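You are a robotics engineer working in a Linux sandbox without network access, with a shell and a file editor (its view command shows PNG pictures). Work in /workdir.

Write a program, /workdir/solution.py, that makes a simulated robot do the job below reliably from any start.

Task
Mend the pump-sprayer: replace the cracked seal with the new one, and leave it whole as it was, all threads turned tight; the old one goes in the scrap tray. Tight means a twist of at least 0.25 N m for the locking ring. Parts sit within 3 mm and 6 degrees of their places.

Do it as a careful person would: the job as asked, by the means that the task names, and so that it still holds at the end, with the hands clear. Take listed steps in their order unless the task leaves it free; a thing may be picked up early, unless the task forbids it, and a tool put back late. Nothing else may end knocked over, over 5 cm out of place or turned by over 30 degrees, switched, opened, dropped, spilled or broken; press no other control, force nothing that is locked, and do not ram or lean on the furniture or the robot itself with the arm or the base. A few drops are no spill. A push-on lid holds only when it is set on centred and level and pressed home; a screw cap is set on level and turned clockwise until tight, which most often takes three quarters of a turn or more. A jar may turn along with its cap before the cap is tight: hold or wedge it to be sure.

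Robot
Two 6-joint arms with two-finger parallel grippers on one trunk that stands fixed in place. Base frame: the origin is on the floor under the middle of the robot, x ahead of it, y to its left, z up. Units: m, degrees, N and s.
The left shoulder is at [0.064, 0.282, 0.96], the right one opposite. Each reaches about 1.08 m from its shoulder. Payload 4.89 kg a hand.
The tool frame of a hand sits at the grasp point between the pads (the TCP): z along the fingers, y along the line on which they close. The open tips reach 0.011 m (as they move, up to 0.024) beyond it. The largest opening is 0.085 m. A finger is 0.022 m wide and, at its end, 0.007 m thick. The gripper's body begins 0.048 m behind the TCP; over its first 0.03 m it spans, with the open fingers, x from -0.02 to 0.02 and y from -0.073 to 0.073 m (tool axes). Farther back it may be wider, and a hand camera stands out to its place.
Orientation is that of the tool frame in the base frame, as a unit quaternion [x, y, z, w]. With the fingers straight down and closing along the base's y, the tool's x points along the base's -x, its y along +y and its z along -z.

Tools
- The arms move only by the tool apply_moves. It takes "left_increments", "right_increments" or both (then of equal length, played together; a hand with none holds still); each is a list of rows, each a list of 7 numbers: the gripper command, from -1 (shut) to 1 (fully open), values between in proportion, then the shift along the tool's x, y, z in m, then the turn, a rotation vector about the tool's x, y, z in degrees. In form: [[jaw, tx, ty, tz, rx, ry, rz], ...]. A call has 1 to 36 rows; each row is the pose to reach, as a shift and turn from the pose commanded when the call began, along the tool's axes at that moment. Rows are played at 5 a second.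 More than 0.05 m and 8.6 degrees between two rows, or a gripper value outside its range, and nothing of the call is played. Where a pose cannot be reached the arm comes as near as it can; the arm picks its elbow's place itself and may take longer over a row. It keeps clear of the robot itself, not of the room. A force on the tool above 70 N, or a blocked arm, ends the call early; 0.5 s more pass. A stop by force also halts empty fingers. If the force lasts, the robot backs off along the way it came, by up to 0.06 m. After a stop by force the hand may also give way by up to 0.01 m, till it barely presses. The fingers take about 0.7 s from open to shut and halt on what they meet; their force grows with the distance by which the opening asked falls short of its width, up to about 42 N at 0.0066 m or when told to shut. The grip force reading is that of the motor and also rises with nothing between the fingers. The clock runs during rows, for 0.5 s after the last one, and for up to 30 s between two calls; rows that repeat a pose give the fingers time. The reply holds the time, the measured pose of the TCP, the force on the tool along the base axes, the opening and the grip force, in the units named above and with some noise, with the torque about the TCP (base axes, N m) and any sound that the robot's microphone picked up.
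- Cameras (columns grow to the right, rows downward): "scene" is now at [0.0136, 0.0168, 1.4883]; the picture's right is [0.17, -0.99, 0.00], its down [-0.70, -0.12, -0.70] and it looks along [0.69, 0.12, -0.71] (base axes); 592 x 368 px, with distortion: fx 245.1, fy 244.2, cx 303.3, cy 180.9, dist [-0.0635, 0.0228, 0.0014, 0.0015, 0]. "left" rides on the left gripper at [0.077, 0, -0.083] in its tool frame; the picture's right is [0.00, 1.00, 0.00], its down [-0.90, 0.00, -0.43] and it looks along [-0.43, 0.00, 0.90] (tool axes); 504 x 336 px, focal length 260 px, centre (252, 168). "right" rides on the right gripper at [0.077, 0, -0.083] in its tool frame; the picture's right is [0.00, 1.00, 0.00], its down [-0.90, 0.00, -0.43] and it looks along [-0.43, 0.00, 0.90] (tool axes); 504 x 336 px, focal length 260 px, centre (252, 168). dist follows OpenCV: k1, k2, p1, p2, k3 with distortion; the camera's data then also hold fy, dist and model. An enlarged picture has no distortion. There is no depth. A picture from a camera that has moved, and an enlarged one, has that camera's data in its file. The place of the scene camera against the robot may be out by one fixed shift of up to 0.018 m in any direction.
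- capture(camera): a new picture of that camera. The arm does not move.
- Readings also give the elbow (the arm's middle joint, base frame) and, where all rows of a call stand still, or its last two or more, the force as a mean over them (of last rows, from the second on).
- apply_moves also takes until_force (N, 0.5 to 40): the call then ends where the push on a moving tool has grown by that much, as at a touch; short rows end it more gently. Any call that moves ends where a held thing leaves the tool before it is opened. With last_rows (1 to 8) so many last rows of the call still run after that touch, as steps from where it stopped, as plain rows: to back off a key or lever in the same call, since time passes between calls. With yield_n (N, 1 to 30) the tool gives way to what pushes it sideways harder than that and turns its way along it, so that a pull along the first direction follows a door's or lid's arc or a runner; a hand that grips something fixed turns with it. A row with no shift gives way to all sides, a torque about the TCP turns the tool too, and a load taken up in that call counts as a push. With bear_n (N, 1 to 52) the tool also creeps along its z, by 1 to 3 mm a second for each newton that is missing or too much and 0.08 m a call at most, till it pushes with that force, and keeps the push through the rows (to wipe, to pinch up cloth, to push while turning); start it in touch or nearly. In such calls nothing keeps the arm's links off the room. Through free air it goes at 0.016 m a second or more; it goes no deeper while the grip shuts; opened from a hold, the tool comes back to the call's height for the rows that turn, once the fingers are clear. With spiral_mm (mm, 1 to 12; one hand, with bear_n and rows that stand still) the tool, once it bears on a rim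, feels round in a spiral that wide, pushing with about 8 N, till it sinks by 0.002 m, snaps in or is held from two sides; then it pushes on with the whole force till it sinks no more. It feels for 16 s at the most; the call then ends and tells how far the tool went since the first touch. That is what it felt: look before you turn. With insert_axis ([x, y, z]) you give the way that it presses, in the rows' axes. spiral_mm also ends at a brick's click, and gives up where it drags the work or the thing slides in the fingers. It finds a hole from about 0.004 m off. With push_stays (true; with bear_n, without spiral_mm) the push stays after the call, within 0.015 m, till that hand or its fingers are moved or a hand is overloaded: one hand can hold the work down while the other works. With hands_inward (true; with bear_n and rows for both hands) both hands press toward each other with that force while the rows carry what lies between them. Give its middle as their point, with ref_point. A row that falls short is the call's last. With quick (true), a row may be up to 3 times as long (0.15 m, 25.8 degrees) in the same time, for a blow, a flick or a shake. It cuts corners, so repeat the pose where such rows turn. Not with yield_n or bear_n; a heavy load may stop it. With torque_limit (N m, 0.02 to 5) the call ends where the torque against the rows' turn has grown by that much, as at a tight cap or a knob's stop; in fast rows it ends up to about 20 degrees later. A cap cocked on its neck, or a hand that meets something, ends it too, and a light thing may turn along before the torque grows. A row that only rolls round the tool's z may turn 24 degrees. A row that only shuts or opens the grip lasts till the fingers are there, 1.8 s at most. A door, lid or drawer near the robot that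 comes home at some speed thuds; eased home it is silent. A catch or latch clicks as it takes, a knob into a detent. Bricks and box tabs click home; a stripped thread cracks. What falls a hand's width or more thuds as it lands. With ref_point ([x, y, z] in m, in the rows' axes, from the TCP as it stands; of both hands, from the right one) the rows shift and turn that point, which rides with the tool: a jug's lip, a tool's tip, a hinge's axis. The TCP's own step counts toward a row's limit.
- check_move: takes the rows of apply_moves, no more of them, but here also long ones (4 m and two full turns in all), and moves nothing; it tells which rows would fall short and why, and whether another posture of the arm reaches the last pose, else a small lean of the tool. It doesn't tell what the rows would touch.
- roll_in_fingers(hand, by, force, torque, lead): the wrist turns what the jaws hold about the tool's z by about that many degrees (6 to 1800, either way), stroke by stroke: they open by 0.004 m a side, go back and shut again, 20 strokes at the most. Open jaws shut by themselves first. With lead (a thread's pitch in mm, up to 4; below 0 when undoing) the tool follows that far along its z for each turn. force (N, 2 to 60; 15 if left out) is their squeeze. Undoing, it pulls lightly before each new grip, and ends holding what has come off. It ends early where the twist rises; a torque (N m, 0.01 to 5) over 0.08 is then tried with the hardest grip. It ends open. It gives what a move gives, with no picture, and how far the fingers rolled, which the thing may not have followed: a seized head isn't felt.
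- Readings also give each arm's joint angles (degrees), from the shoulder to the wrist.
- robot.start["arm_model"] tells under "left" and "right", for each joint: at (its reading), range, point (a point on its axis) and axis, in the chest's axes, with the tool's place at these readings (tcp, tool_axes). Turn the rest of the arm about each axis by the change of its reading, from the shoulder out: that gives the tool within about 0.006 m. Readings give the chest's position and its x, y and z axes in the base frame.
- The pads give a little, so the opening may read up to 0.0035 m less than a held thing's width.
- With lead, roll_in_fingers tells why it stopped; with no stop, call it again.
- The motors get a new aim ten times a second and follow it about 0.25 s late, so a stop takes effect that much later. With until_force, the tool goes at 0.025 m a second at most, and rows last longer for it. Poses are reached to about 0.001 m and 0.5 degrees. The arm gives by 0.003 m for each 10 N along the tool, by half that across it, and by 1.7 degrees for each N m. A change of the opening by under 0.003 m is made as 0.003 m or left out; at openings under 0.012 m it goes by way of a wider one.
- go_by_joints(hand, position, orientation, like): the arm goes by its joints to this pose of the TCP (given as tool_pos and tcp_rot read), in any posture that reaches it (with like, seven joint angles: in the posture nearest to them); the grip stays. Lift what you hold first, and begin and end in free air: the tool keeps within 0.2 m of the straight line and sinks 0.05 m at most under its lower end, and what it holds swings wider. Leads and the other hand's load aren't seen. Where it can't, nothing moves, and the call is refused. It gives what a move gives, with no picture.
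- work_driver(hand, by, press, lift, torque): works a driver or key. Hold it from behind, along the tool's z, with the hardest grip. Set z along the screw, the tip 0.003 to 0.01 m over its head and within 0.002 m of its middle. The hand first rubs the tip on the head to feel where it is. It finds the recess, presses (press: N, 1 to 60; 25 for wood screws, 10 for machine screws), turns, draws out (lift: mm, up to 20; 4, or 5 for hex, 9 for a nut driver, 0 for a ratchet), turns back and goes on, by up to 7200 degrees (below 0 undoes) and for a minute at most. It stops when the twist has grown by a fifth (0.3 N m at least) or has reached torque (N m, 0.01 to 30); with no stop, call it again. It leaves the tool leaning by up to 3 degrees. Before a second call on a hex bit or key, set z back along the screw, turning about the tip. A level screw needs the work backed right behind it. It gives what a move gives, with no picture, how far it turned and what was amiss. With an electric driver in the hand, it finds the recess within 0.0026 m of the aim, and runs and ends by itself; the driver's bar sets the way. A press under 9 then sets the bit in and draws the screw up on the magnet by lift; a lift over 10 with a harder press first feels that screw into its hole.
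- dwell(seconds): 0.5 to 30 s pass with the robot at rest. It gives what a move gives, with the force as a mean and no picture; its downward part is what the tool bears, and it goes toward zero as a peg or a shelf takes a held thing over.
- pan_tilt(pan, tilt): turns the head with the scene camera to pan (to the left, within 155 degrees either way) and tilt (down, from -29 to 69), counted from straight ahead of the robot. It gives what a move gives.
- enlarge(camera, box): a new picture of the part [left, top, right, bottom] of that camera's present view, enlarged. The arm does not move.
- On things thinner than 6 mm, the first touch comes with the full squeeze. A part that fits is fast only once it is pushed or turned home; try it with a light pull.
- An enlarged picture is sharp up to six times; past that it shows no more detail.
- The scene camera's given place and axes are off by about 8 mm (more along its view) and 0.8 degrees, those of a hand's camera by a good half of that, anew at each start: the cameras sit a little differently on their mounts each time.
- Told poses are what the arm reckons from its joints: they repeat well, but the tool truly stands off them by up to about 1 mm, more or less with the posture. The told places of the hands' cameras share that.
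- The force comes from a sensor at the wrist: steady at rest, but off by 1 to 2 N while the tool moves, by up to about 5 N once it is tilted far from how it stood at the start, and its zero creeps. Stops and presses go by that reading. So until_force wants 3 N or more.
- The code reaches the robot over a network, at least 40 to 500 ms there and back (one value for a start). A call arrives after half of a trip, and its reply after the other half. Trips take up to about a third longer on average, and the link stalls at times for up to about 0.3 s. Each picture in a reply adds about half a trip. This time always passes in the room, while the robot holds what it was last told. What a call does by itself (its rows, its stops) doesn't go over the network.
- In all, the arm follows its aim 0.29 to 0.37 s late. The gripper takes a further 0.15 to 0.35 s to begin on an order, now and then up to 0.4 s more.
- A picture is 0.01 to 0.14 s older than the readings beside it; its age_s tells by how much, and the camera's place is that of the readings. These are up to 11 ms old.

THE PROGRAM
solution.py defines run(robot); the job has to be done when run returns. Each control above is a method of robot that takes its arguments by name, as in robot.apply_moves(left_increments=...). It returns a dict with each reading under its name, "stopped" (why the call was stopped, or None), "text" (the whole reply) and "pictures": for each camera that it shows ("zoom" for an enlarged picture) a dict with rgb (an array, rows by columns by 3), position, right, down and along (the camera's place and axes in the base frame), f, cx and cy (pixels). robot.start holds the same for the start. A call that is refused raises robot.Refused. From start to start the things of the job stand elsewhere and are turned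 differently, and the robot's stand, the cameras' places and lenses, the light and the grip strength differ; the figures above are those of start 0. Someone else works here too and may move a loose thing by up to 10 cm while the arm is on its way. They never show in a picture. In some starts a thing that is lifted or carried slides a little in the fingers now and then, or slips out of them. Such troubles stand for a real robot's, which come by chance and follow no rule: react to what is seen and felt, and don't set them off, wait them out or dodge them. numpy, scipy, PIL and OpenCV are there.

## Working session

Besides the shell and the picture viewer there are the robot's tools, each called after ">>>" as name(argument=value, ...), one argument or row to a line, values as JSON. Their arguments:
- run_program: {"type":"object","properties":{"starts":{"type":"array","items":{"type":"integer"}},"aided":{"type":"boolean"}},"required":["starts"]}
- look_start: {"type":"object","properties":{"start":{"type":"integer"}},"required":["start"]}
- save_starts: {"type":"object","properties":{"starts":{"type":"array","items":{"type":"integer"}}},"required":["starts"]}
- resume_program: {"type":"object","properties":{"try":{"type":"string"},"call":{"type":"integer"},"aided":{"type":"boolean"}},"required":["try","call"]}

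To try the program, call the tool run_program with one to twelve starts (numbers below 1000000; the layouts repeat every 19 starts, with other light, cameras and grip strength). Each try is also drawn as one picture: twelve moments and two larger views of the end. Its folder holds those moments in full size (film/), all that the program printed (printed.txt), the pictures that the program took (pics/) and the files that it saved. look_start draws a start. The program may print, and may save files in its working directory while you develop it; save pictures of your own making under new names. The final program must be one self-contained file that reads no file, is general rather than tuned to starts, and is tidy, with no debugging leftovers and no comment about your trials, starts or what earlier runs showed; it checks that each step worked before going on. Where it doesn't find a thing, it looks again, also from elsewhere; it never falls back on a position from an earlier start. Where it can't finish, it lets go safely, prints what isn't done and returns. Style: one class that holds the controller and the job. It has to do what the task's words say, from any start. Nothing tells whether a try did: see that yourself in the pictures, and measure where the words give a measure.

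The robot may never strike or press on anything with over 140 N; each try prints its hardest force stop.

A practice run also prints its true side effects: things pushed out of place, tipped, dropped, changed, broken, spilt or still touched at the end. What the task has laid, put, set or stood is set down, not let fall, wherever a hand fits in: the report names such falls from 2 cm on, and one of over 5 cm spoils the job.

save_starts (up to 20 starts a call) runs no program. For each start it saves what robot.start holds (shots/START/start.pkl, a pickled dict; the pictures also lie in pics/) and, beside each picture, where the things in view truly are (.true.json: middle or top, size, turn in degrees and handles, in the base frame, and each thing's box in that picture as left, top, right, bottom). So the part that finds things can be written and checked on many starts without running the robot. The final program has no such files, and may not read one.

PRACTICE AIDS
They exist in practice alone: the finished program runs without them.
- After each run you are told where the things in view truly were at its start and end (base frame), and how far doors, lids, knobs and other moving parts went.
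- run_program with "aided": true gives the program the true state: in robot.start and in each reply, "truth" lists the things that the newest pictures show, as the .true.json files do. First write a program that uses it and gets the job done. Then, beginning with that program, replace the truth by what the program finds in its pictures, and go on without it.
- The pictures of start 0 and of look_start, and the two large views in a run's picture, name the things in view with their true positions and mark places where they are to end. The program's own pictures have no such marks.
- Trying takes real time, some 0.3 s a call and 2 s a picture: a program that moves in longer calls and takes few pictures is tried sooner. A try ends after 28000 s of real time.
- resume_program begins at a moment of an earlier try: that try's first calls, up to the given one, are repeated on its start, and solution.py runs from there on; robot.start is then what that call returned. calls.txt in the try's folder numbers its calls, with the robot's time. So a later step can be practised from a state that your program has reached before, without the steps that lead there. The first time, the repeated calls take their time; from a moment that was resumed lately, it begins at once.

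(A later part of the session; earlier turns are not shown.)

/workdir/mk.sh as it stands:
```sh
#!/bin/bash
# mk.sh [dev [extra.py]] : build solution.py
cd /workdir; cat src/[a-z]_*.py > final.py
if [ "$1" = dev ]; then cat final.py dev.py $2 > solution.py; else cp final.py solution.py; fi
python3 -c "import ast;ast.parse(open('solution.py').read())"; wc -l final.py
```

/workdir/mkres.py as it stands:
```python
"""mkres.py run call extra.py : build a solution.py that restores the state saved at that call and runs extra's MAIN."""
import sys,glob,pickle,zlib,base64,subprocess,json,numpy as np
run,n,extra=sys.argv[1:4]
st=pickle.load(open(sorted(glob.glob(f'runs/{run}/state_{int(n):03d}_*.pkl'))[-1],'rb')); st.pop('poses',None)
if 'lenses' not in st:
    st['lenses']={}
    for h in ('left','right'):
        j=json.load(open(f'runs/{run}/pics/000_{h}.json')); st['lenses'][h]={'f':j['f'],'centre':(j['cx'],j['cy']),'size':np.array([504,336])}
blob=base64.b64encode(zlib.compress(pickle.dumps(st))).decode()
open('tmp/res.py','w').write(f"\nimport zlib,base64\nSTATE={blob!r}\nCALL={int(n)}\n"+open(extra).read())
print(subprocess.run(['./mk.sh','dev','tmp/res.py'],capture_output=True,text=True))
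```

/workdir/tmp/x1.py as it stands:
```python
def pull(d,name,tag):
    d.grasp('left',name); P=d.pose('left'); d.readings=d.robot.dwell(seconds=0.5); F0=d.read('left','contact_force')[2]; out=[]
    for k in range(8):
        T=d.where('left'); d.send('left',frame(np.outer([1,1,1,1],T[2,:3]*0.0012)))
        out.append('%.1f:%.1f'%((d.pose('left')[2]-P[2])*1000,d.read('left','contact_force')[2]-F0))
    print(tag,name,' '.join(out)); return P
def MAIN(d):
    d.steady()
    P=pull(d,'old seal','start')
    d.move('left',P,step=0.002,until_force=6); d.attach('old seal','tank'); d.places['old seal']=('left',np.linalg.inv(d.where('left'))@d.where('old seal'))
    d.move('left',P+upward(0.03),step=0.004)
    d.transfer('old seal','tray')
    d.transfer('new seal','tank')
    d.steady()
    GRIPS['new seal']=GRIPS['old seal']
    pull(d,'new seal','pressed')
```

```bash
cd /workdir && cat src/a_head.py
```

```text
"""Mend a pump-sprayer: swap its cracked seal for the new one and put it together again.

The right hand moves the sprayer to where both arms can work and steadies it by its handle, the
left hand takes it apart and puts it together. Every thing is found by its colour in the hand
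cameras and measured by fitting its edges just before it is touched.

A frame is a 4 x 4 matrix. A hand's pose is (x, y, z, azimuth, tilt, roll): the fingers point down
with the camera's side toward the azimuth, then lean about the closing line and across it.
"""
import itertools
from collections import namedtuple

import cv2
import numpy as np
from scipy import ndimage
from scipy.optimize import least_squares
from scipy.spatial import cKDTree
from scipy.spatial.transform import Rotation

UP = np.array([0.0, 0.0, 1.0])
HANDS = ('left', 'right')
OTHER = {'left': 'right', 'right': 'left'}
POSE_UNITS = np.array([1000, 1000, 1000, 1, 1, 1])   # turns a pose into mm and degrees

# Least and greatest hue, saturation and value, after white balance.
COLOURS = {
    'yellow': ((40, 0.5, 0.12), (70, 1, 9)),
    'green': ((105, 0.35, 0.06), (165, 1, 9)),
    'blue': ((200, 0.48, 0.08), (240, 1, 9)),
    'red': ((-12, 0.45, 0.10), (13, 1, 9)),
    'orange': ((12, 0.65, 0.25), (34, 1, 9)),
    'tan': ((21, 0.31, 0.13), (39, 0.9, 9)),
    'white': ((-60, 0, 0.22), (300, 0.26, 9)),
    'grey': ((-60, 0, 0.07), (300, 0.2, 0.9)),
}

# Half sections of the turned parts: colour and (radius, height) corners in mm, anticlockwise.
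SEAL = [(14.5, 0), (16.5, 0), (17.5, 2), (17.5, 6), (22.5, 6), (22.5, 14), (14.5, 14)]
SECTIONS = {
    'tank': [('white', [(0, 0), (52, 0), (55, 4), (55, 101), (53, 109), (48, 117), (38, 126),
                        (23.5, 132), (23.5, 150), (18, 150), (18, 130), (0, 130)])],
    'old seal': [('tan', SEAL)],
    'new seal': [('blue', SEAL)],
    'barrel': [('grey', [(0, 0), (11, 0), (13.4, 8), (13.4, 84), (21.5, 84), (21.5, 88), (13.4, 88),
                         (13.4, 104), (10, 104), (10, 30), (0, 30)])],
    'ring': [('green', [(24.5, 0), (28.5, 0), (28.5, 26), (27.7, 30), (14.5, 30), (14.5, 26),
                        (24.5, 26)])],
    'plunger': [('yellow', [(0, 0), (6.5, 0), (9.6, 5), (9.6, 10), (0, 10)]),
                ('white', [(0, 10), (5, 10), (5, 54), (0, 54)]),
                ('yellow', [(0, 54), (6.5, 54), (9.6, 59), (9.6, 68), (13.3, 68), (13.3, 72), (11, 80),
                            (17, 81), (21, 84), (21, 94), (17.5, 98), (0, 98)])],
}
# The tank's handle, nozzle and trigger: colour, radius and the (x, height) of both ends in mm.
TUBES = [('green', 9, (104, 32), (104, 92)), ('green', 9, (60, 104), (94, 104)),
         ('green', 9, (60, 20), (94, 20)), ('green', 6, (-58, 109), (-86, 118)),
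         ('yellow', 7, (-92, 120), (-106, 125)), ('orange', 5, (69, 117), (84, 117))]
BOXES = {'block': ('tan', (0.110, 0.048, 0.050)), 'tray': ('red', (0.100, 0.085, 0.025))}
# The block's holes: place along its length and radius.
HOLES = {'plunger': (-0.028, 0.01125), 'barrel': (0.028, 0.015)}
# Height of each part's lower end over the tank's foot when the sprayer is whole.
SEATS = {'old seal': 0.144, 'new seal': 0.144, 'barrel': 0.074, 'ring': 0.136, 'plunger': 0.110}
# How far above its seat a part is let go, to be screwed or pressed the rest of the way.
PROUD = {'ring': 0.007, 'new seal': 0.003}
# The places that are made for each part.
SITES = {'old seal': ('tank', 'tray'), 'new seal': ('tank',), 'barrel': ('tank', 'block'), 'ring': ('tank',),
         'plunger': ('tank', 'block')}
# Where a part is gripped: height on it, how far beyond the TCP that lies, how far the TCP is from its
# axis, the openings to come with and to squeeze with, and its width then. The old seal stands too little
# out of the neck for a safe grip across it, so it is taken by its wall.
Grip = namedtuple('Grip', 'height depth aside opening squeeze width')
GRIPS = {
    'plunger': Grip(0.089, 0.007, 0.0, 0.062, 0.0, 0.042),
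    'ring': Grip(0.015, 0.009, 0.0, 0.076, 0.0, 0.056),
    'barrel': Grip(0.096, 0.018, 0.0, 0.046, 0.0, 0.027),
    'old seal': Grip(0.010, 0.0185, 0.016, 0.026, 0.0105, 0.013),
    'new seal': Grip(0.010, 0.016, 0.0, 0.062, 0.030, 0.032),
    'tank': Grip(0.155, 0.016, 0.0, 0.078, 0.0, 0.056),
    'neck': Grip(0.143, 0.014, 0.0, 0.070, 0.0, 0.047),
}
HANDLE_GRIP = (0.104, 0.0, 0.078, 0.0, 55.0, 0.0)   # hand pose in the tank's frame
# How far off a thing may be when it is measured closely: three shifts in m, three turns in degrees.
CLOSE_UP = {'tank': (0.003, 0.003, 0.001, 0, 0, 0), 'block': (0.003, 0.003, 0.001, 0, 0, 2),
            'tray': (0.003, 0.003, 0.001, 0, 0, 2)}
KNOB = 0.202          # height of the plunger's knob on the whole sprayer, m
PITCH = 0.004         # of the ring's thread, m a turn
THREAD = 0.008        # its length, m
TIGHT = 0.45          # twist that the ring is tightened to, N m
CARRY = 0.022         # how high the sprayer is carried, m

ARM_BASES = {'left': np.array([0.06, 0.42, 0.96]), 'right': np.array([0.06, -0.42, 0.96])}
REACH = 0.80          # from an arm's base to its first wrist joint, m
CELL = 0.0025         # of the map of the counter, m
EDGE_STEP = 0.2       # in the search across an edge, mm


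def heading(azimuth):
    """Level unit vector toward an azimuth in degrees."""
    return np.array([np.cos(np.radians(azimuth)), np.sin(np.radians(azimuth)), 0.0])


def bearing(vector):
    """Azimuth of a vector in degrees."""
    return np.degrees(np.arctan2(vector[..., 1], vector[..., 0]))


def wrap(angle):
    return (angle + 180) % 360 - 180


def upward(height):
    """The change of a hand's pose that raises it."""
    return np.array([0, 0, height, 0, 0, 0])


def frame(position, turn=(0, 0, 0)):
    """Frames from positions and rotation vectors in degrees."""
    position = np.asarray(position, float)
    result = np.zeros(position.shape[:-1] + (4, 4))
    result[..., :3, :3] = Rotation.from_rotvec(turn, degrees=True).as_matrix()
    result[..., :3, 3] = position
    result[..., 3, 3] = 1
    return result


def tool_frame(pose):
    """Frames of the tool at hand poses."""
    pose = np.asarray(pose, float)
    result = frame(pose[..., :3])
    turns = Rotation.from_euler('ZYX', pose[..., 3:].reshape(-1, 3) + (0, 0, 180), degrees=True)
    result[..., :3, :3] = turns.as_matrix().reshape(pose.shape[:-1] + (3, 3))
    return result


def levelled(where):
    """A frame set upright, if it leans by no more than a measurement may be out."""
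    return frame(where[:3, 3], UP * bearing(where[:3, 0])) if where[2, 2] > np.cos(np.radians(2.5)) else where


def apply(frames, points):
    """Carry points out of one frame, or out of each of several."""
    return points @ np.swapaxes(frames[..., :3, :3], -1, -2) + frames[..., None, :3, 3]


def circle(radius, height, count):
    angle = (np.arange(count) + 0.5) * 2 * np.pi / count
    return np.column_stack([radius * np.cos(angle), radius * np.sin(angle), np.full(count, height)])


def line(start, end, spacing):
    count = int(np.linalg.norm(np.subtract(end, start)) / spacing) + 2
    return np.linspace(start, end, count)


class SprayerMender:
    """Drives the robot, keeps a model of what is on the counter, and does the job."""

    def __init__(self, robot):
        self.robot = robot
        self.readings = robot.start
        self.openings = {hand: self.read(hand, 'gripper_width') for hand in HANDS}
        self.mounts = {hand: np.eye(4) for hand in HANDS}     # true camera in the told camera's frame
        pictures = robot.start['pictures'].items()
        self.gains = {camera: self.white_balance(picture) for camera, picture in pictures}
        self.lenses = {camera: {'f': picture['f'], 'centre': (picture['cx'], picture['cy']),
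                                'size': np.array(picture['rgb'].shape[1::-1])} for camera, picture in pictures}
        self.brackets = {}                                    # told camera in the tool's frame
        self.shapes = {name: self.turned_shape(name) for name in SECTIONS}
        self.shapes.update({name: self.box_shape(name) for name in BOXES})
        self.places = {}                                      # thing: (what it rides on, frame on that)
        self.steadying = False                                # whether the right hand holds the handle
        self.stand = np.eye(4)                                # where the tank was put to be worked on
        self.counter = 0.0                                    # height of the counter
        x, y = np.meshgrid(np.arange(0.1, 1.2, CELL), np.arange(-0.7, 0.7, CELL), indexing='ij')
        self.cells = np.dstack([x, y, np.zeros_like(x)])
        self.room = np.zeros_like(x)                          # distance of each cell from the counter's end
        self.fixtures = np.zeros((0, 3))                      # points on whatever stands beyond it
```

```bash
cd /workdir && sed -n 1,360p src/f_job.py
```

```text
    # ------------------------------------------------------------------ looking

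    def spot_knob(self):
        """The scene camera's place and, judged by its size, that of the plunger's knob: a yellow patch
        over a green one."""
        for pan, tilt in ((None, None), (0, 50), (-35, 45), (35, 45), (0, 25)):
            if pan is not None:
                self.robot.pan_tilt(pan=pan, tilt=tilt)
            masks = self.colour_masks('scene', self.robot.capture(camera='scene')['pictures']['scene'])[1]
            patches = cv2.connectedComponentsWithStats(masks['yellow'].astype(np.uint8))[2][1:]
            sizes = [min(area, masks['green'][y + h:y + h + w, max(x - w // 2, 0):x + w + w // 2].sum())
                     for x, y, w, h, area in patches]
            if max(sizes, default=0) < 25:
                continue
            x, y, w, h, _ = patches[np.argmax(sizes)]
            size = np.array(masks['yellow'].shape[::-1])
            corner = np.clip((x + w / 2, y + h / 2) - size / 12, 0, size * 5 / 6)
            zoom = self.robot.enlarge(camera='scene', box=[int(v) for v in (*corner, *corner + size / 6)])
            zoom = zoom['pictures']['zoom']
            labels = ndimage.label(self.colour_masks('scene', zoom)[1]['yellow'])[0]
            rows, columns = np.nonzero(labels == np.argmax(np.bincount(labels.ravel(), minlength=2)[1:]) + 1)
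            if len(rows) < 200:
                continue
            rays = (zoom['along'] + np.outer(columns - zoom['cx'], zoom['right']) / zoom['f']
                    + np.outer(rows - zoom['cy'], zoom['down']) / zoom['f'])
            rays /= np.linalg.norm(rays, axis=1, keepdims=True)
            distance = GRIPS['plunger'].width / np.ptp(rays @ heading(bearing(rays.mean(0)) + 90))
            if 0.3 < distance < 1.3:
                return zoom['position'], zoom['position'] + rays.mean(0) * distance
        raise RuntimeError('the sprayer is nowhere to be seen')

    def tour(self, hand, target):
        """Take pictures of a place on the counter from one high viewpoint after another."""
        if not self.steadying:
            self.park(OTHER[hand])
        if not self.held(hand):
            self.openings[hand] = 0.085
        toward = (target - ARM_BASES[hand]) * (1, 1, 0)
        distance, azimuth = min(np.linalg.norm(toward), 0.62), bearing(toward)
        for back, height, turn, tilt in ((0, 0.36, 0, 0), (0, 0.36, -75, 0), (0.08, 0.36, -30, -22),
                                         (0.2, 0.32, 0, 20), (0, 0.36, 75, 0), (0.08, 0.36, 110, -15)):
            place = ARM_BASES[hand] + heading(azimuth) * max(distance - back, 0.36)
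            pose = np.r_[place[:2], self.counter + height, azimuth + 180 + turn, tilt, 0]
            if self.reachable(hand, pose) and self.route(hand, pose):
                self.travel(hand, pose)
                yield self.capture(hand)

    def survey(self):
        """Calibrate the hand cameras, map the counter and find the things on it."""
        for hand in HANDS:
            self.park(hand)
        eye, knob = self.spot_knob()
        self.counter = knob[2] - KNOB
        views = {hand: [] for hand in HANDS}
        for hand in reversed(HANDS):
            for nearer in (1, 1, 0.85):
                aim = knob * (nearer, nearer, 1)
                views[hand] += self.tour(hand, aim)
                calibrated = self.calibrate(hand, views[hand], doubt=0.03)
                knob = eye + (knob - eye) * (self.counter + KNOB - eye[2]) / (knob - eye)[2]
                if calibrated and np.linalg.norm(knob - aim) < 0.12:
                    break
            if not calibrated:
                raise RuntimeError(f'the {hand} camera cannot make out the counter')
        everything = views['left'] + views['right']
        bare = self.bare_counter(everything)
        self.room = ndimage.distance_transform_edt(ndimage.binary_dilation(bare, iterations=30)) * CELL
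        self.places['tank'] = (None, frame(knob - UP * KNOB))
        self.places.update({part: ('tank', frame(UP * SEATS[part])) for part in SEATS if part != 'new seal'})
        for name, within in (('tank', 0.1), ('block', 0.55), ('tray', 0.55), ('new seal', 0.55)):
            self.places.setdefault(name, (None, frame(knob - UP)))
            if not self.detect(name, everything, self.spots(CELL, knob, within)):
                self.find(name, knob, within)
        self.chart(bare)
        self.touch_counter()
        for hand in HANDS:
            self.calibrate(hand, views[hand], doubt=0)
        for name in ('tank', 'block', 'tray', 'new seal'):
            self.measure(name, everything)

    def touch_counter(self):
        """Feel for the counter's exact height with the left fingertips."""
        tips = frame(UP * (self.fingertip(0) + 0.01), (180, 0, 0))
        pose = self.free_place('left', tips, 0.0, self.where('block')[:3, 3])[1]
        self.openings['left'] = 0.0
        self.travel('left', pose)
        if not self.move('left', pose - upward(0.018), step=0.002, until_force=5):
            raise RuntimeError('the counter is not where the cameras put it')
        height = self.pose('left')[2] - self.fingertip(0)
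        self.move('left', pose)
        if abs(height - self.counter) < 0.005:
            self.counter = height

    def root(self, name):
        """The thing at the bottom of the stack that a thing belongs to."""
        parent = self.places[name][0]
        return name if parent is None or parent in HANDS else self.root(parent)

    def top_points(self, name):
        """Points of the upper end of a thing and of what rides on it."""
        points = self.skin(self.group(name))[0]
        return points[points[:, 2] > points[:, 2].max() - 0.06]

    def look(self, hand, name):
        """Measure a thing closely from where the hand is; tell whether it is where it was thought to be."""
        root = self.root(name)
        view = self.enlarge(hand, np.vstack([self.top_points(name), self.skin([name])[0][::9]])
                            if root != 'tank' else self.top_points(root))
        if root in CLOSE_UP:
            found = self.measure(root, [view], CLOSE_UP[root])
            if root == name:
                return found
        play = 0.002 if root in ('tank', 'block') else 0.004
        return self.measure(name, [view], (play, play, 0.003, 2, 2, 0))

    def find(self, name, near=None, within=0.16):
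        """Look for a thing that isn't where it was thought to be, from more and more sides."""
        near = self.where(name)[:3, 3] if near is None else near
        for hand in HANDS:
            if hand == 'right' and self.steadying:
                self.let_go()
            views = []
            for view in self.tour(hand, near):
                views.append(view)
                if len(views) > 1 and self.recognise(name, views, near, within + 0.05 * (len(views) - 2)):
                    self.park(hand)
                    return
        raise RuntimeError(f'the {name} is nowhere to be seen')

    def recognise(self, name, views, near, within):
        """Search views for a thing, first in the places that are made for it and then on the counter."""
        before = self.places[name]
        for site in SITES.get(name, ()):
            if self.locate(site, views):
                self.attach(name, site, self.seat(name, site))
                if self.measure(name, views, (0.003, 0.003, 0.004, 4, 4, 0), least=0.62):
                    return True
                self.places[name] = before
        return self.detect(name, views, self.spots(CELL, near, within))

    def locate(self, name, views):
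        """Tell whether views show a thing on the counter, where it stood or not far from there."""
        return (self.measure(name, views, least=0.4) and (name != 'tank' or self.steadying or self.orient(views))
                or self.detect(name, views, self.spots(CELL, self.where(name)[:3, 3], 0.16)))

    def review(self):
        """After a mishap, find out what the hands still hold and where the things now stand."""
        for hand in HANDS:
            if not self.gripping(hand):
                self.drop(hand)
        views = list(self.tour('left', self.where('tank')[:3, 3]))
        self.park('left')
        for name in [name for name, (parent, _) in self.places.items() if parent is None]:
            if not (self.recognise(name, views, self.where(name)[:3, 3], 0.25) if name in SITES
                    else self.locate(name, views)):
                self.find(name)

    # ------------------------------------------------------------------ taking and setting down

    @staticmethod
    def spun(where, offset):
        """Frames at an offset from a frame, once for every 15 degrees of turn about that frame's axis."""
        return where @ frame(np.zeros((24, 3)), np.outer(np.arange(24) * 15, UP)) @ offset

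    def free_place(self, hand, offset, opening, near):
        """The nearest spot on the counter with room around it, and a pose that puts the tool at an offset from it."""
        others = cKDTree(self.skin([name for name in self.places if name not in self.held(hand)])[0][:, :2])
        spots = self.spots(0.055, every=6)
        gaps = others.query(spots[:, :2])[0]
        open_air = cKDTree(np.vstack([self.fixtures, -UP])[:, :2]).query(spots[:, :2])[0]
        cost = (np.linalg.norm((spots - near)[:, :2], axis=1) + 6 * np.maximum(0.085 - gaps, 0)
                + 6 * np.maximum(0.12 - open_air, 0))
        for index in np.argsort(cost):
            if gaps[index] > 0.05 and self.reachable(hand, np.r_[spots[index, :2], self.counter + 0.2, 180, 0, 0]):
                pose = self.choose(hand, self.spun(frame(spots[index]), offset), opening, UP * 0.15)
                if pose is not None:
                    return frame(spots[index]), pose
        raise RuntimeError('there is no free place on the counter')

    def headroom(self, name, point):
        """How far a thing, with what rides on it, stands up over a point."""
        points = self.skin(self.group(name))[0] - point
        return points[np.hypot(*points[:, :2].T) < 0.03, 2].max(initial=0)

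    def hover(self, name, grip):
        """How far a hand has to rise from its grip on a part to be clear of it."""
        return max(0.045, self.headroom(name, grip) + 0.033)

    def hold(self, name):
        """How a thing is gripped; the tank by its ring or, while that is off, by its neck."""
        return GRIPS['neck' if name == 'tank' and self.places['ring'][0] != 'tank' else name]

    def waist(self, name):
        """Frame of a part at the height where it is gripped. No part is lower than what it stands on."""
        site, where = self.places[name][0], self.where(name).copy()
        where[2, 3] = max(where[2, 3], self.seat(name, site)[2, 3] if site else self.counter)
        return levelled(where @ frame(UP * self.hold(name).height))

    def grasp_pose(self, hand, name, rate=None):
        """The best pose for gripping a part and the rise to hover over it, or None. `rate` adds a cost
        for each of an array of tool frames."""
        hold, waist = self.hold(name), self.waist(name)
        ways = list(itertools.product((0, 10, -10, 18, -18), sorted({hold.aside, -hold.aside})))
        tools = np.vstack([self.spun(waist, tool_frame((0, 0, 0, 0, tilt, 0)) @ frame((0, aside, -hold.depth)))
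                           for tilt, aside in ways])
        lean = np.repeat([abs(tilt) for tilt, _ in ways], len(tools) // len(ways))
        rise = self.hover(name, tools[0, :3, 3])
        pose = self.choose(hand, tools, hold.opening, UP * rise, [name] if name != 'tank' else ['ring'],
                           lean / 6 + (rate(tools) if rate else 0))
        return pose if pose is None else (pose, upward(rise))

    def grasp(self, hand, name, rate=None):
        """Hover over a part, measure it, come down round it and grip it."""
        hold = self.hold(name)
        for _ in range(5):
            self.openings[hand] = hold.opening
            plan = self.grasp_pose(hand, name, rate)
            if plan is None:
                raise RuntimeError(f'the {hand} hand cannot get at the {name}')
            self.travel(hand, plan[0] + plan[1])
            if not self.look(hand, name):
                self.find(name)
                continue
            pose, rise = self.grasp_pose(hand, name, rate) or (np.zeros(6), 0)
            if np.abs(pose - plan[0])[:3].max() > 0.015 or np.abs(pose - plan[0])[3:].max() > 8:
                continue
            self.move(hand, pose + rise)
            centre = self.waist(name)[:3, 3]
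            if (not self.move(hand, pose, step=0.005, until_force=7) and self.look(hand, name)
                    and np.linalg.norm(aside := self.waist(name)[:3, 3] - centre) < 0.005):
                self.move(hand, pose + np.r_[aside[:2], 0, 0, 0, 0])
                if abs(self.grip(hand, hold.squeeze) - hold.width) < 0.004 and self.gripping(hand):
                    self.attach(name, hand, self.waist(name) @ frame(-UP * hold.height))
                    return
                self.grip(hand, hold.opening)
            self.move(hand, self.pose(hand) + rise)
        raise RuntimeError(f'the {name} could not be gripped')

    def release(self, hand, name, site):
        """Open the fingers and rise clear of a part that now rests on a site."""
        self.attach(name, site)
        self.grip(hand, self.hold(name).opening)
        pose = self.pose(hand)
        if self.hold(name).aside:
            self.strip(hand, name)
        self.move(hand, pose + upward(self.hover(name, pose[:3])), step=0.02)

    def strip(self, hand, name):
        """A seal may stay wedged on the finger in its bore: push that finger down through it, and
        see that the seal stays behind when the hand rises."""
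        pose = self.pose(hand)
        for force in (24, 30, 36, 36):
            self.move(hand, pose - upward(0.018), step=0.002, until_force=force)
            low = self.capture(hand)
            around = self.silhouette(low, [apply(self.where(name), circle(0.034, 0.007, 24))])
            self.move(hand, pose + upward(0.014), step=0.004)
            before, after = (view['masks'][SECTIONS[name][0][0]] & around for view in (low, self.capture(hand)))
            if (before & after).sum() < 0.6 * (before | after).sum():
                return
        self.move(hand, pose, step=0.004, until_force=6)
        self.grip(hand, self.hold(name).squeeze)
        self.attach(name, hand)
        raise RuntimeError(f'the {name} clings to the finger')

    def take(self, name):
        """Lift a part clear of what it stands in; returns the hand that holds it."""
        site = self.places[name][0]
        if site == 'tank':
            self.steady()
        else:
            self.let_go()
        hand = 'left'
        if self.grasp_pose(hand, name) is None and site != 'tank':
            self.park(hand)
            hand = 'right'
        if (name, site) == ('ring', 'tank'):
            self.unscrew()
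        else:
            self.grasp(hand, name)
        pose, foot = self.pose(hand), self.where(name)[:3, 3]
        rise = max(0.03, (self.headroom(site, foot) if site else 0) + 0.012)
        if not (self.draw_barrel(rise) if (name, site) == ('barrel', 'tank') else self.lift(hand, UP * rise)):
            self.lower(hand, name, pose, foot[2] + 0.004)
            self.release(hand, name, site)
            raise RuntimeError(f'the {name} does not come free')
        self.check_load(hand, name)
        return hand

    def lift(self, hand, shift):
        """Raise a part slowly; returns whether nothing held it back."""
        return not self.move(hand, self.pose(hand) + np.r_[shift, 0, 0, 0], step=0.004, until_force=15)

    def draw_barrel(self, rise):
        """Draw the barrel out through the very middle of the seal, which comes up with it if the two
        rub. Returns whether it came out alone."""
        seal = next(name for name in ('old seal', 'new seal') if self.places[name][0] == 'tank')
        start, aside = self.pose('left')[2], np.zeros(3)
        for height in (0.03, 0.045, 0.06, rise):
            if not self.lift('left', aside + UP * (start + height - self.pose('left')[2])):
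                return False
            view = self.enlarge('left', self.skin([seal, 'barrel'])[0])
            if not self.measure(seal, [view], (0.002, 0.002, 0.001, 1, 1, 0)):
                return False
            lifted = SEATS['barrel'] - SEATS[seal] + self.pose('left')[2] - start
            centred = levelled(self.where(seal)) @ frame(UP * lifted)
            self.attach('barrel', 'left', centred)
            self.fit('barrel', [view], (0.001, 0.001, 0, 0.3, 0, 0), self.where('left'))
            aside = ((centred - self.where('barrel'))[:3, 3] * (1, 1, 0)).clip(-0.0015, 0.0015)
        return True

    def drop(self, hand, site=None):
        """Note that a hand no longer holds its load."""
        for name in [name for name, (parent, _) in self.places.items() if parent == hand]:
            self.attach(name, site)

    def seat(self, name, site):
        """Frame of a part that sits in its place on a site."""
        foot = levelled(self.where(site)).copy()
        foot[2, 3] = self.counter
        offset = {'tank': UP * SEATS[name], 'tray': UP * 0.004}.get(site)
        return foot @ frame((HOLES[name][0], 0, 0.005) if site == 'block' else offset)

    def placing(self, hand, name, site):
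        """Where a held part is to rest, the hand's pose for that, and the rise to hover over it."""
        opening, in_hand = GRIPS[name].opening, np.linalg.inv(self.places[name][1])
        if site is None:
            return *self.free_place(hand, in_hand, opening, self.where('tank')[:3, 3]), upward(0.03)
        seat = self.seat(name, site)
        rise = UP * max(0.03, self.headroom(site, seat[:3, 3]) + 0.012)
        pose = self.choose(hand, self.spun(seat, in_hand), opening, rise, ['tank'] if name == 'new seal' else [])
        if pose is None:
            raise RuntimeError(f'the {hand} hand has no room to set the {name} down')
        return seat, pose, np.r_[rise, 0, 0, 0]

    def check_load(self, hand, name):
        """Make sure that a part is still in the hand, and measure how it lies there."""
        if not self.gripping(hand):
            self.drop(hand)
            raise RuntimeError(f'the {name} is no longer in the hand')
        self.measure_held(name, self.enlarge(hand, self.skin([name])[0]))

    def lower(self, hand, name, pose, height):
        """Lower a part and tell whether it comes to rest at its height. Where it catches above that,
        feel round for the way in."""
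        for _ in range(4):
            touched = self.move(hand, np.r_[self.pose(hand)[:2], pose[2] - 0.007, pose[3:]], step=0.004, until_force=6)
            caught = self.where(name)[2, 3]
            if caught < height:
                return touched
            self.send(hand, frame(np.zeros((3, 3))), bear_n=5, spiral_mm=3,
                      insert_axis=(-self.where(hand)[2, :3]).tolist())
            if self.where(name)[2, 3] > caught - 0.0015:
                break
            self.move(hand, self.pose(hand) + upward(0.002))
        return False

    def set_down(self, hand, name, site):
        """Carry a part over its place, measure both, and lower it till it rests there."""
        slack = 0.004 + (PROUD.get(name, 0) if site == 'tank' else 0)
        for _ in range(5):
```

```bash
cd /workdir && sed -n 361,700p src/f_job.py
```

```text
            seat, planned, rise = self.placing(hand, name, site)
            peek = planned + rise - np.r_[heading(planned[3]) * 0.025, 0, 0, 0]
            roomy = site and self.gauge(hand, self.read(hand, 'gripper_width'))(peek).min() > 0.008
            self.travel(hand, peek if roomy and self.route(hand, peek) else planned + rise)
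            if site:
                mouth = apply(seat, circle(0.03, rise[2] - 0.018, 8))
                view = self.enlarge(hand, mouth if site == 'tank' else np.vstack([mouth, self.skin([site])[0]]))
                if not self.measure(site, [view], CLOSE_UP[site]):
                    self.find(site)
                    continue
            self.check_load(hand, name)
            seat, pose, rise = self.placing(hand, name, site)
            if np.abs(pose - planned)[:3].max() > 0.012 or np.abs(pose - planned)[3:].max() > 8:
                continue
            self.move(hand, pose + rise)
            if self.lower(hand, name, pose, seat[2, 3] + slack):
                self.release(hand, name, site)
                return
            self.move(hand, pose + rise, step=0.01)
        raise RuntimeError(f'the {name} does not go into its place')

    def misfit(self, name, site):
        """How far a part is from its place on a site: sideways and upward in m, and its lean in degrees."""
        offset = np.linalg.inv(self.seat(name, site)) @ self.where(name)
        aside = (offset @ frame(UP * GRIPS[name].height))[:2, 3]
        return np.hypot(*aside), offset[2, 3], np.degrees(np.arccos(min(offset[2, 2], 1)))

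    def sits(self, hand, name, site):
        """Look at a part that has been set down and tell whether it sits as it should."""
        if not self.look(hand, name):
            return False
        if site is None:
            return True
        aside, above, lean = self.misfit(name, site)
        if site == 'tank':
            return aside < 0.003 and abs(above) < 0.003 and lean < 5
        return aside < 0.03 and above < 0.012

    def transfer(self, name, site):
        """Bring a part to its place on a site, or with no site to a free spot, and check it there."""
        for attempt in range(6):
            try:
                if attempt:
                    self.review()
                    self.make_room()
                hand = self.places[name][0]
                hand = hand if hand in HANDS else self.take(name)
                if name == 'old seal':
                    self.let_go()
                if (name, hand) == ('ring', 'left'):
                    self.steady()
                self.set_down(hand, name, site)
                if (name, site) == ('new seal', 'tank'):
                    self.press_seal(hand)
                if (name, site) == ('ring', 'tank'):
                    self.screw_on()
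                    hand = 'left'
                if self.sits(hand, name, site):
                    if hand == 'right':
                        self.park(hand)
                    return
                trouble = f'the {name} does not sit right'
            except RuntimeError as error:
                trouble = str(error)
            print(f'Trying again: {trouble}.')
        raise RuntimeError(trouble)

    def press_seal(self, hand):
        """Push the new seal home with the fingertips on its rim."""
        if not self.look(hand, 'new seal'):
            raise RuntimeError('the new seal is not on the neck')
        self.grip(hand, 0.03)
        pose = np.r_[self.seat('new seal', 'tank')[:3, 3] + UP * (0.014 + self.fingertip(0.03)), self.pose(hand)[3], 0, 0]
        self.move(hand, pose + upward(0.012))
        self.move(hand, pose - upward(0.012), step=0.002, until_force=15)
        self.move(hand, pose + upward(0.04), step=0.02)
        self.grip(hand, GRIPS['new seal'].opening)

    # ------------------------------------------------------------------ the tank and its ring

    def handle_poses(self):
        """The right hand's pose on the tank's handle, and the one from which it goes there."""
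        tool = self.where('tank') @ tool_frame(HANDLE_GRIP)
        return self.as_pose('right', np.array([tool, tool @ frame(-UP * 0.07)]))

    def steady(self):
        """Hold the tank by its handle with the right hand."""
        for _ in range(4):
            if self.steadying:
                return
            self.make_room()
            self.openings['right'] = 0.06
            before = self.handle_poses()[1]
            if self.route('right', before) is None:
                self.park('left')
            self.travel('right', before)
            if not self.measure('tank', [self.capture('right')], (0.0015, 0.0015, 0.001, 0, 0, 1), least=0.33):
                self.find('tank')
                continue
            grip, ready = self.handle_poses()
            if np.linalg.norm((ready - before)[:3]) > 0.02:
                continue
            self.move('right', ready)
            if not self.move('right', grip, step=0.005, until_force=7):
                self.steadying = 0.012 < self.grip('right', 0.0) < 0.024
            if not self.steadying:
                self.grip('right', 0.06)
                self.move('right', ready, step=0.02)
        if not self.steadying:
            raise RuntimeError("the tank's handle could not be gripped")

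    def let_go(self):
        """Take the right hand off the tank's handle and out of the way."""
        if self.steadying:
            self.steadying = False
            self.grip('right', 0.06)
            self.move('right', self.as_pose('right', self.where('right') @ frame(-UP * 0.07)), step=0.02)
            self.park('right')

    def screw(self, degrees, step, **limits):
        """Roll the left hand along the ring's thread, anticlockwise from above for positive degrees.
        Returns whether the twist stopped it."""
        calls = int(abs(degrees) / step / 33) + 1
        angles = np.linspace(0, -degrees / calls, int(abs(degrees) / calls / step) + 2)[1:]
        angles = np.r_[angles, angles[-1], angles[-1]]
        for _ in range(calls):
            stopped = self.send('left', frame(np.outer(angles / 360 * PITCH, UP), np.outer(angles, UP)), **limits)
            if stopped and 'asked' not in stopped:
                raise RuntimeError(f'the left hand was stopped: {stopped}')
            if stopped:
                return True
        return False

    def grasp_ring(self, twist):
        """Grip the ring on the tank upright, with the wrist wound up to about this angle."""
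        def rate(tools):
            poses = self.as_pose('left', tools)
            wound = poses[:, 3] - self.wrist('left', tools)[1]
            upright = -tools[:, :3, 2] @ self.where('ring')[:3, 2] > 0.997
            return np.where(upright, np.abs(wound - twist), np.inf)
        self.grasp('left', 'ring', rate)

    def unscrew(self):
        """Turn the ring to the end of its thread; it is left in the left hand."""
        for stroke in range(3):
            if stroke:
                self.release('left', 'ring', 'tank')
            self.grasp_ring(-135)
            if self.screw(THREAD / PITCH * 120 + 38, 6, torque_limit=2):
                self.release('left', 'ring', 'tank')
                raise RuntimeError('the ring does not turn')

    def screw_on(self):
        """Turn the ring down its thread, stroke by stroke, till the twist shows that it is tight."""
        self.steady()
        for _ in range(6):
            self.grasp_ring(135)
            end, zero, twist = self.pose('left')[3] - 260, self.read('left', 'ft_torque')[2], 0
            while twist < TIGHT and self.pose('left')[3] > end + 3:
                if self.screw(end - self.pose('left')[3], 3, torque_limit=0.15):
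                    for step in range(20):
                        self.screw(-1.5, 2)
                        twist = self.read('left', 'ft_torque')[2] - zero
                        if twist >= TIGHT or (step > 6 and twist < 0.1):
                            break
            self.release('left', 'ring', 'tank')
            if twist >= TIGHT:
                self.let_go()
                return
        raise RuntimeError('the ring does not tighten')

    def bystanders(self):
        """All that stands on the counter apart from the sprayer."""
        return [member for name, (parent, _) in self.places.items() if parent is None and name != 'tank'
                for member in self.group(name)]

    def tank_at(self, where, distance, angle):
        """Whether the tank stands within a distance and an angle of a frame."""
        offset = np.linalg.inv(where) @ self.where('tank')
        return np.hypot(*offset[:2, 3]) < distance and abs(bearing(offset[:3, 0])) < angle

    def suits(self, where):
        """Whether both hands can do their work on the tank when it stands at this frame."""
        before, self.places['tank'] = self.places['tank'], (None, where)
        holds = self.handle_poses()
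        top = self.as_pose('left', where @ tool_frame((0, 0, 0.16, 0, 0, 0)))
        sweep = np.array([np.r_[top[:3], azimuth, 0, 0] for azimuth in
                          self.wrist('left', tool_frame(top))[1] + np.linspace(-150, 150, 13)])
        fine = (self.reachable('right', holds, 0.02).all()
                and self.reachable('left', sweep + upward(0.135), 0.012).all())
        if fine:
            centres, radii = self.balls('right', holds, 0.06)
            aside = cKDTree(self.skin(['block'])[0][:, :2]).query(centres[..., :2])[0] - radii
            others = cKDTree(np.vstack([self.skin(self.bystanders())[0], self.fixtures]))
            swept, sizes = self.balls('left', sweep, 0.076)
            fine = (aside.min() > 0.09 and (others.query(centres)[0] - radii).min() > 0.015
                    and (others.query(swept)[0] - sizes).min() > 0.015)
        self.places['tank'] = before
        return fine

    def stands(self, near, yaw, within, gap):
        """Frames where the tank would stand on the counter, `gap` clear of the other things, sorted by
        how little they differ from a place and a yaw."""
        spots = np.vstack([near, self.spots(0.07, near, within, every=6)])
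        trials = np.array([(*spot, turn) for spot in spots for turn in range(-165, 181, 15)])
        cost = np.linalg.norm(trials[:, :3] - near, axis=1) + np.abs(trials[:, 3]) / 1200
        frames = frame(trials[:, :3], np.outer(trials[:, 3] + yaw, UP))
        others = cKDTree(self.skin(self.bystanders())[0][:, :2])
        gaps = others.query(apply(frames, np.array([(0, 0, 0), (0.105, 0, 0), (-0.105, 0, 0)]))[..., :2])[0]
        clear = (gaps - (0.055, 0.012, 0.012)).min(1) > gap
        return frames[clear][np.argsort(cost[clear])]

    def carry_cost(self, hand, goal):
        """A function that rates grips on the tank by how well they serve to carry it to a frame."""
        def rate(tools):
            start = self.as_pose(hand, tools)
            end = self.as_pose(hand, goal @ np.linalg.inv(self.where('tank')) @ tools)
            ends = np.stack([end, end + upward(0.07)])
            gaps = self.gauge(hand, self.hold('tank').opening, self.group('tank'), load=False)(end)
            fine = self.reachable(hand, ends, 0.004).all(0) & (gaps.min(1) > 0.01) & (np.abs(end - start)[:, 3] < 181)
            return np.where(fine, 0, np.inf)
        return rate

    def carrier(self, goal):
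        """The hand that can carry the tank straight to a frame, if there is one."""
        start = self.where('tank')
        body = apply(np.linalg.inv(start), self.skin(['tank'])[0][::7])
        shares = np.linspace(0, 1, 20)[:, None]
        way = frame(start[:3, 3] + shares * (goal - start)[:3, 3] + UP * CARRY,
                    (bearing(start[:3, 0]) + shares * wrap(bearing(goal[:3, 0]) - bearing(start[:3, 0]))) * UP)
        others = np.vstack([self.skin([name for name in self.bystanders() if name != 'new seal'])[0], self.fixtures])
        if cKDTree(others).query(apply(way, body), distance_upper_bound=0.01)[0].min() < 0.01:
            return None
        return next((hand for hand in reversed(HANDS)
                     if not self.held(hand) and self.grasp_pose(hand, 'tank', self.carry_cost(hand, goal))), None)

    def shift_tank(self, goals):
        """Carry the tank, just over the counter, to the first of these frames that a hand can bring it to."""
        for hand in HANDS:
            self.park(hand)
        hand, goal = next(((hand, goal) for goal in goals if (hand := self.carrier(goal))), (None, None))
        if hand is None:
            raise RuntimeError('there is no place to carry the sprayer to')
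        self.grasp(hand, 'tank', self.carry_cost(hand, goal))
        end, lift = self.as_pose(hand, goal @ np.linalg.inv(self.places['tank'][1])), upward(CARRY)
        try:
            self.move(hand, self.pose(hand) + lift, step=0.005)
            self.move(hand, end + lift, step=0.015)
        finally:
            self.move(hand, self.pose(hand) - lift * 1.3, step=0.003, until_force=6)
            self.release(hand, 'tank', None)
        if not self.measure('tank', [self.capture(hand)]):
            self.find('tank')

    def bring_tank(self, content, goals):
        """Move the tank, to the frames that `goals` yields, till `content` is with where it stands."""
        for _ in range(4):
            if content():
                return
            try:
                self.shift_tank(goals())
            except RuntimeError as trouble:
                print(f'Trying again: {trouble}.')
                self.find('tank')
        if not content():
            raise RuntimeError('the sprayer could not be moved')

    def make_room(self):
        """Have the tank stand where both hands can work on it and the other things are free."""
        def stands(within, gap):
            where = self.where('tank')
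            return self.stands(np.r_[where[:2, 3], self.counter], bearing(where[:3, 0]), within, gap)

        def content():
            return (self.steadying or self.tank_at(self.stand, 0.015, 10)
                    or any(self.tank_at(where, 0.001, 1) and self.suits(where) for where in stands(0, 0.04)[:1]))

        def roomy(where):
            return all(self.suits(where @ frame(shift, UP * turn)) for shift, turn in
                       (((0, 0, 0), 0), ((0.006, 0.006, 0), 4), ((-0.006, -0.006, 0), -4)))
        self.bring_tank(content, lambda: filter(roomy, stands(0.35, 0.055)))
        self.stand = self.where('tank')

    def put_back(self, home):
        """Stand the tank where it was found, or as near to that as there is room."""
        self.bring_tank(lambda: self.tank_at(home, 0.025, 17),
                        lambda: self.stands(home[:3, 3], bearing(home[:3, 0]), 0.1, 0.004))

    # ------------------------------------------------------------------ the job

    def seal_at_tank(self):
        """Whether the new seal lies so close to the tank that the two may be caught in each other."""
        return np.linalg.norm((self.where('new seal') - self.where('tank'))[:2, 3]) < 0.082

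    def mend(self):
        """Do the job; if that fails, let go safely and say what is left."""
        steps = [('plunger', 'block'), ('ring', None), ('barrel', 'block'), ('old seal', 'tray'),
                 ('new seal', 'tank'), ('barrel', 'tank'), ('ring', 'tank'), ('plunger', 'tank')]
        try:
            self.survey()
            found = self.where('tank')
            home = frame((*found[:2, 3], self.counter), UP * bearing(found[:3, 0]))
            wedged = self.seal_at_tank()
            self.make_room()
            if wedged:
                self.review()
                if self.seal_at_tank():
                    self.attach('new seal', 'tank')
                    self.put_back(home)
                    raise RuntimeError("the new seal is stuck in the tank's wall, so the sprayer is left unopened")
            while steps:
                self.transfer(*steps[0])
                steps.pop(0)
            self.put_back(home)
            print('The sprayer has its new seal and is whole again; the old seal is in the tray.')
        except (RuntimeError, self.robot.Refused) as trouble:
            undone = [f'{name} to the {site or "counter"}' for name, site in steps] or ['sprayer back to its place']
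            print(f'Stopped: {trouble}. Not done: {", ".join(undone)}.')
        self.withdraw()

    def withdraw(self):
        """Set down whatever is held and take both hands away."""
        for hand in HANDS:
            try:
                for name in self.held(hand)[:1]:
                    self.set_down(hand, name, None)
                if hand == 'right':
                    self.let_go()
                self.park(hand)
            except (RuntimeError, self.robot.Refused) as trouble:
                print(f'The {hand} hand could not be taken away: {trouble}.')


def run(robot):
    SprayerMender(robot).mend()
```

```bash
cd /workdir && python3 mkres.py 055_start400 141 tmp/x1.py | cut -c1-200
```

```text
CompletedProcess(args=['./mk.sh', 'dev', 'tmp/res.py'], returncode=0, stdout='1548 final.py\n', stderr='')
```

>>> resume_program(
  try="055_start400",
  call=141,
)

```text
start 400: the program ran to its end; ended at 566 s after 83 calls; force stops 0; side effects: ps seal is still touched; ps tank is still touched; picture: runs/057_start400/film.png
truly, at the start (base frame, m): pump sprayer tank middle [0.679, -0.061, 0.985], turned -70.0 degrees; new seal middle [0.557, -0.116, 0.917], turned 121.0 degrees; pump barrel middle [0.678, -0.057, 1.036], turned -70.0 degrees; pump plunger middle [0.678, -0.057, 1.069], turned -70.0 degrees; locking ring middle [0.678, -0.057, 1.061], turned -70.0 degrees; scrap top [0.434, 0.041, 0.914], turned -69.0 degrees; parts block middle [0.532, 0.151, 0.935], turned -45.0 degrees; scrap tray middle [0.434, 0.041, 0.922], turned -69.0 degrees
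truly, at the end (base frame, m): pump sprayer tank middle [0.641, -0.015, 0.985], turned -71.0 degrees; new seal middle [0.639, -0.011, 1.07], turned 128.0 degrees; pump barrel middle [0.553, 0.172, 0.967], turned -135.0 degrees; pump plunger middle [0.514, 0.131, 0.964], turned -75.0 degrees; locking ring middle [0.475, -0.07, 0.925], turned 45.0 degrees; cracked seal middle [0.437, 0.038, 0.921], turned -86.0 degrees; scrap top [0.432, 0.041, 0.914], turned -69.0 degrees; parts block middle [0.532, 0.151, 0.935], turned -45.0 degrees; leaflet middle [0.858, 0.071, 1.043], turned -43.0 degrees; scrap tray middle [0.432, 0.041, 0.922], turned -69.0 degrees
truly, parts that move: sink unit cupboard door turns from 0 (shut) to 94 (open) degrees: 0 at the start, 0 to 0 on the way, 0 at the end
start old seal 1.0:-2.5 2.2:-2.2 3.1:-2.1 4.2:-2.3 5.9:-2.3 6.6:-2.4 7.8:-1.7 9.5:-2.4
pressed new seal 1.2:-0.1 2.3:-0.3 3.1:-0.2 4.2:-0.2 5.9:-0.1 7.0:0.0 7.9:-0.2 8.9:-0.2
```

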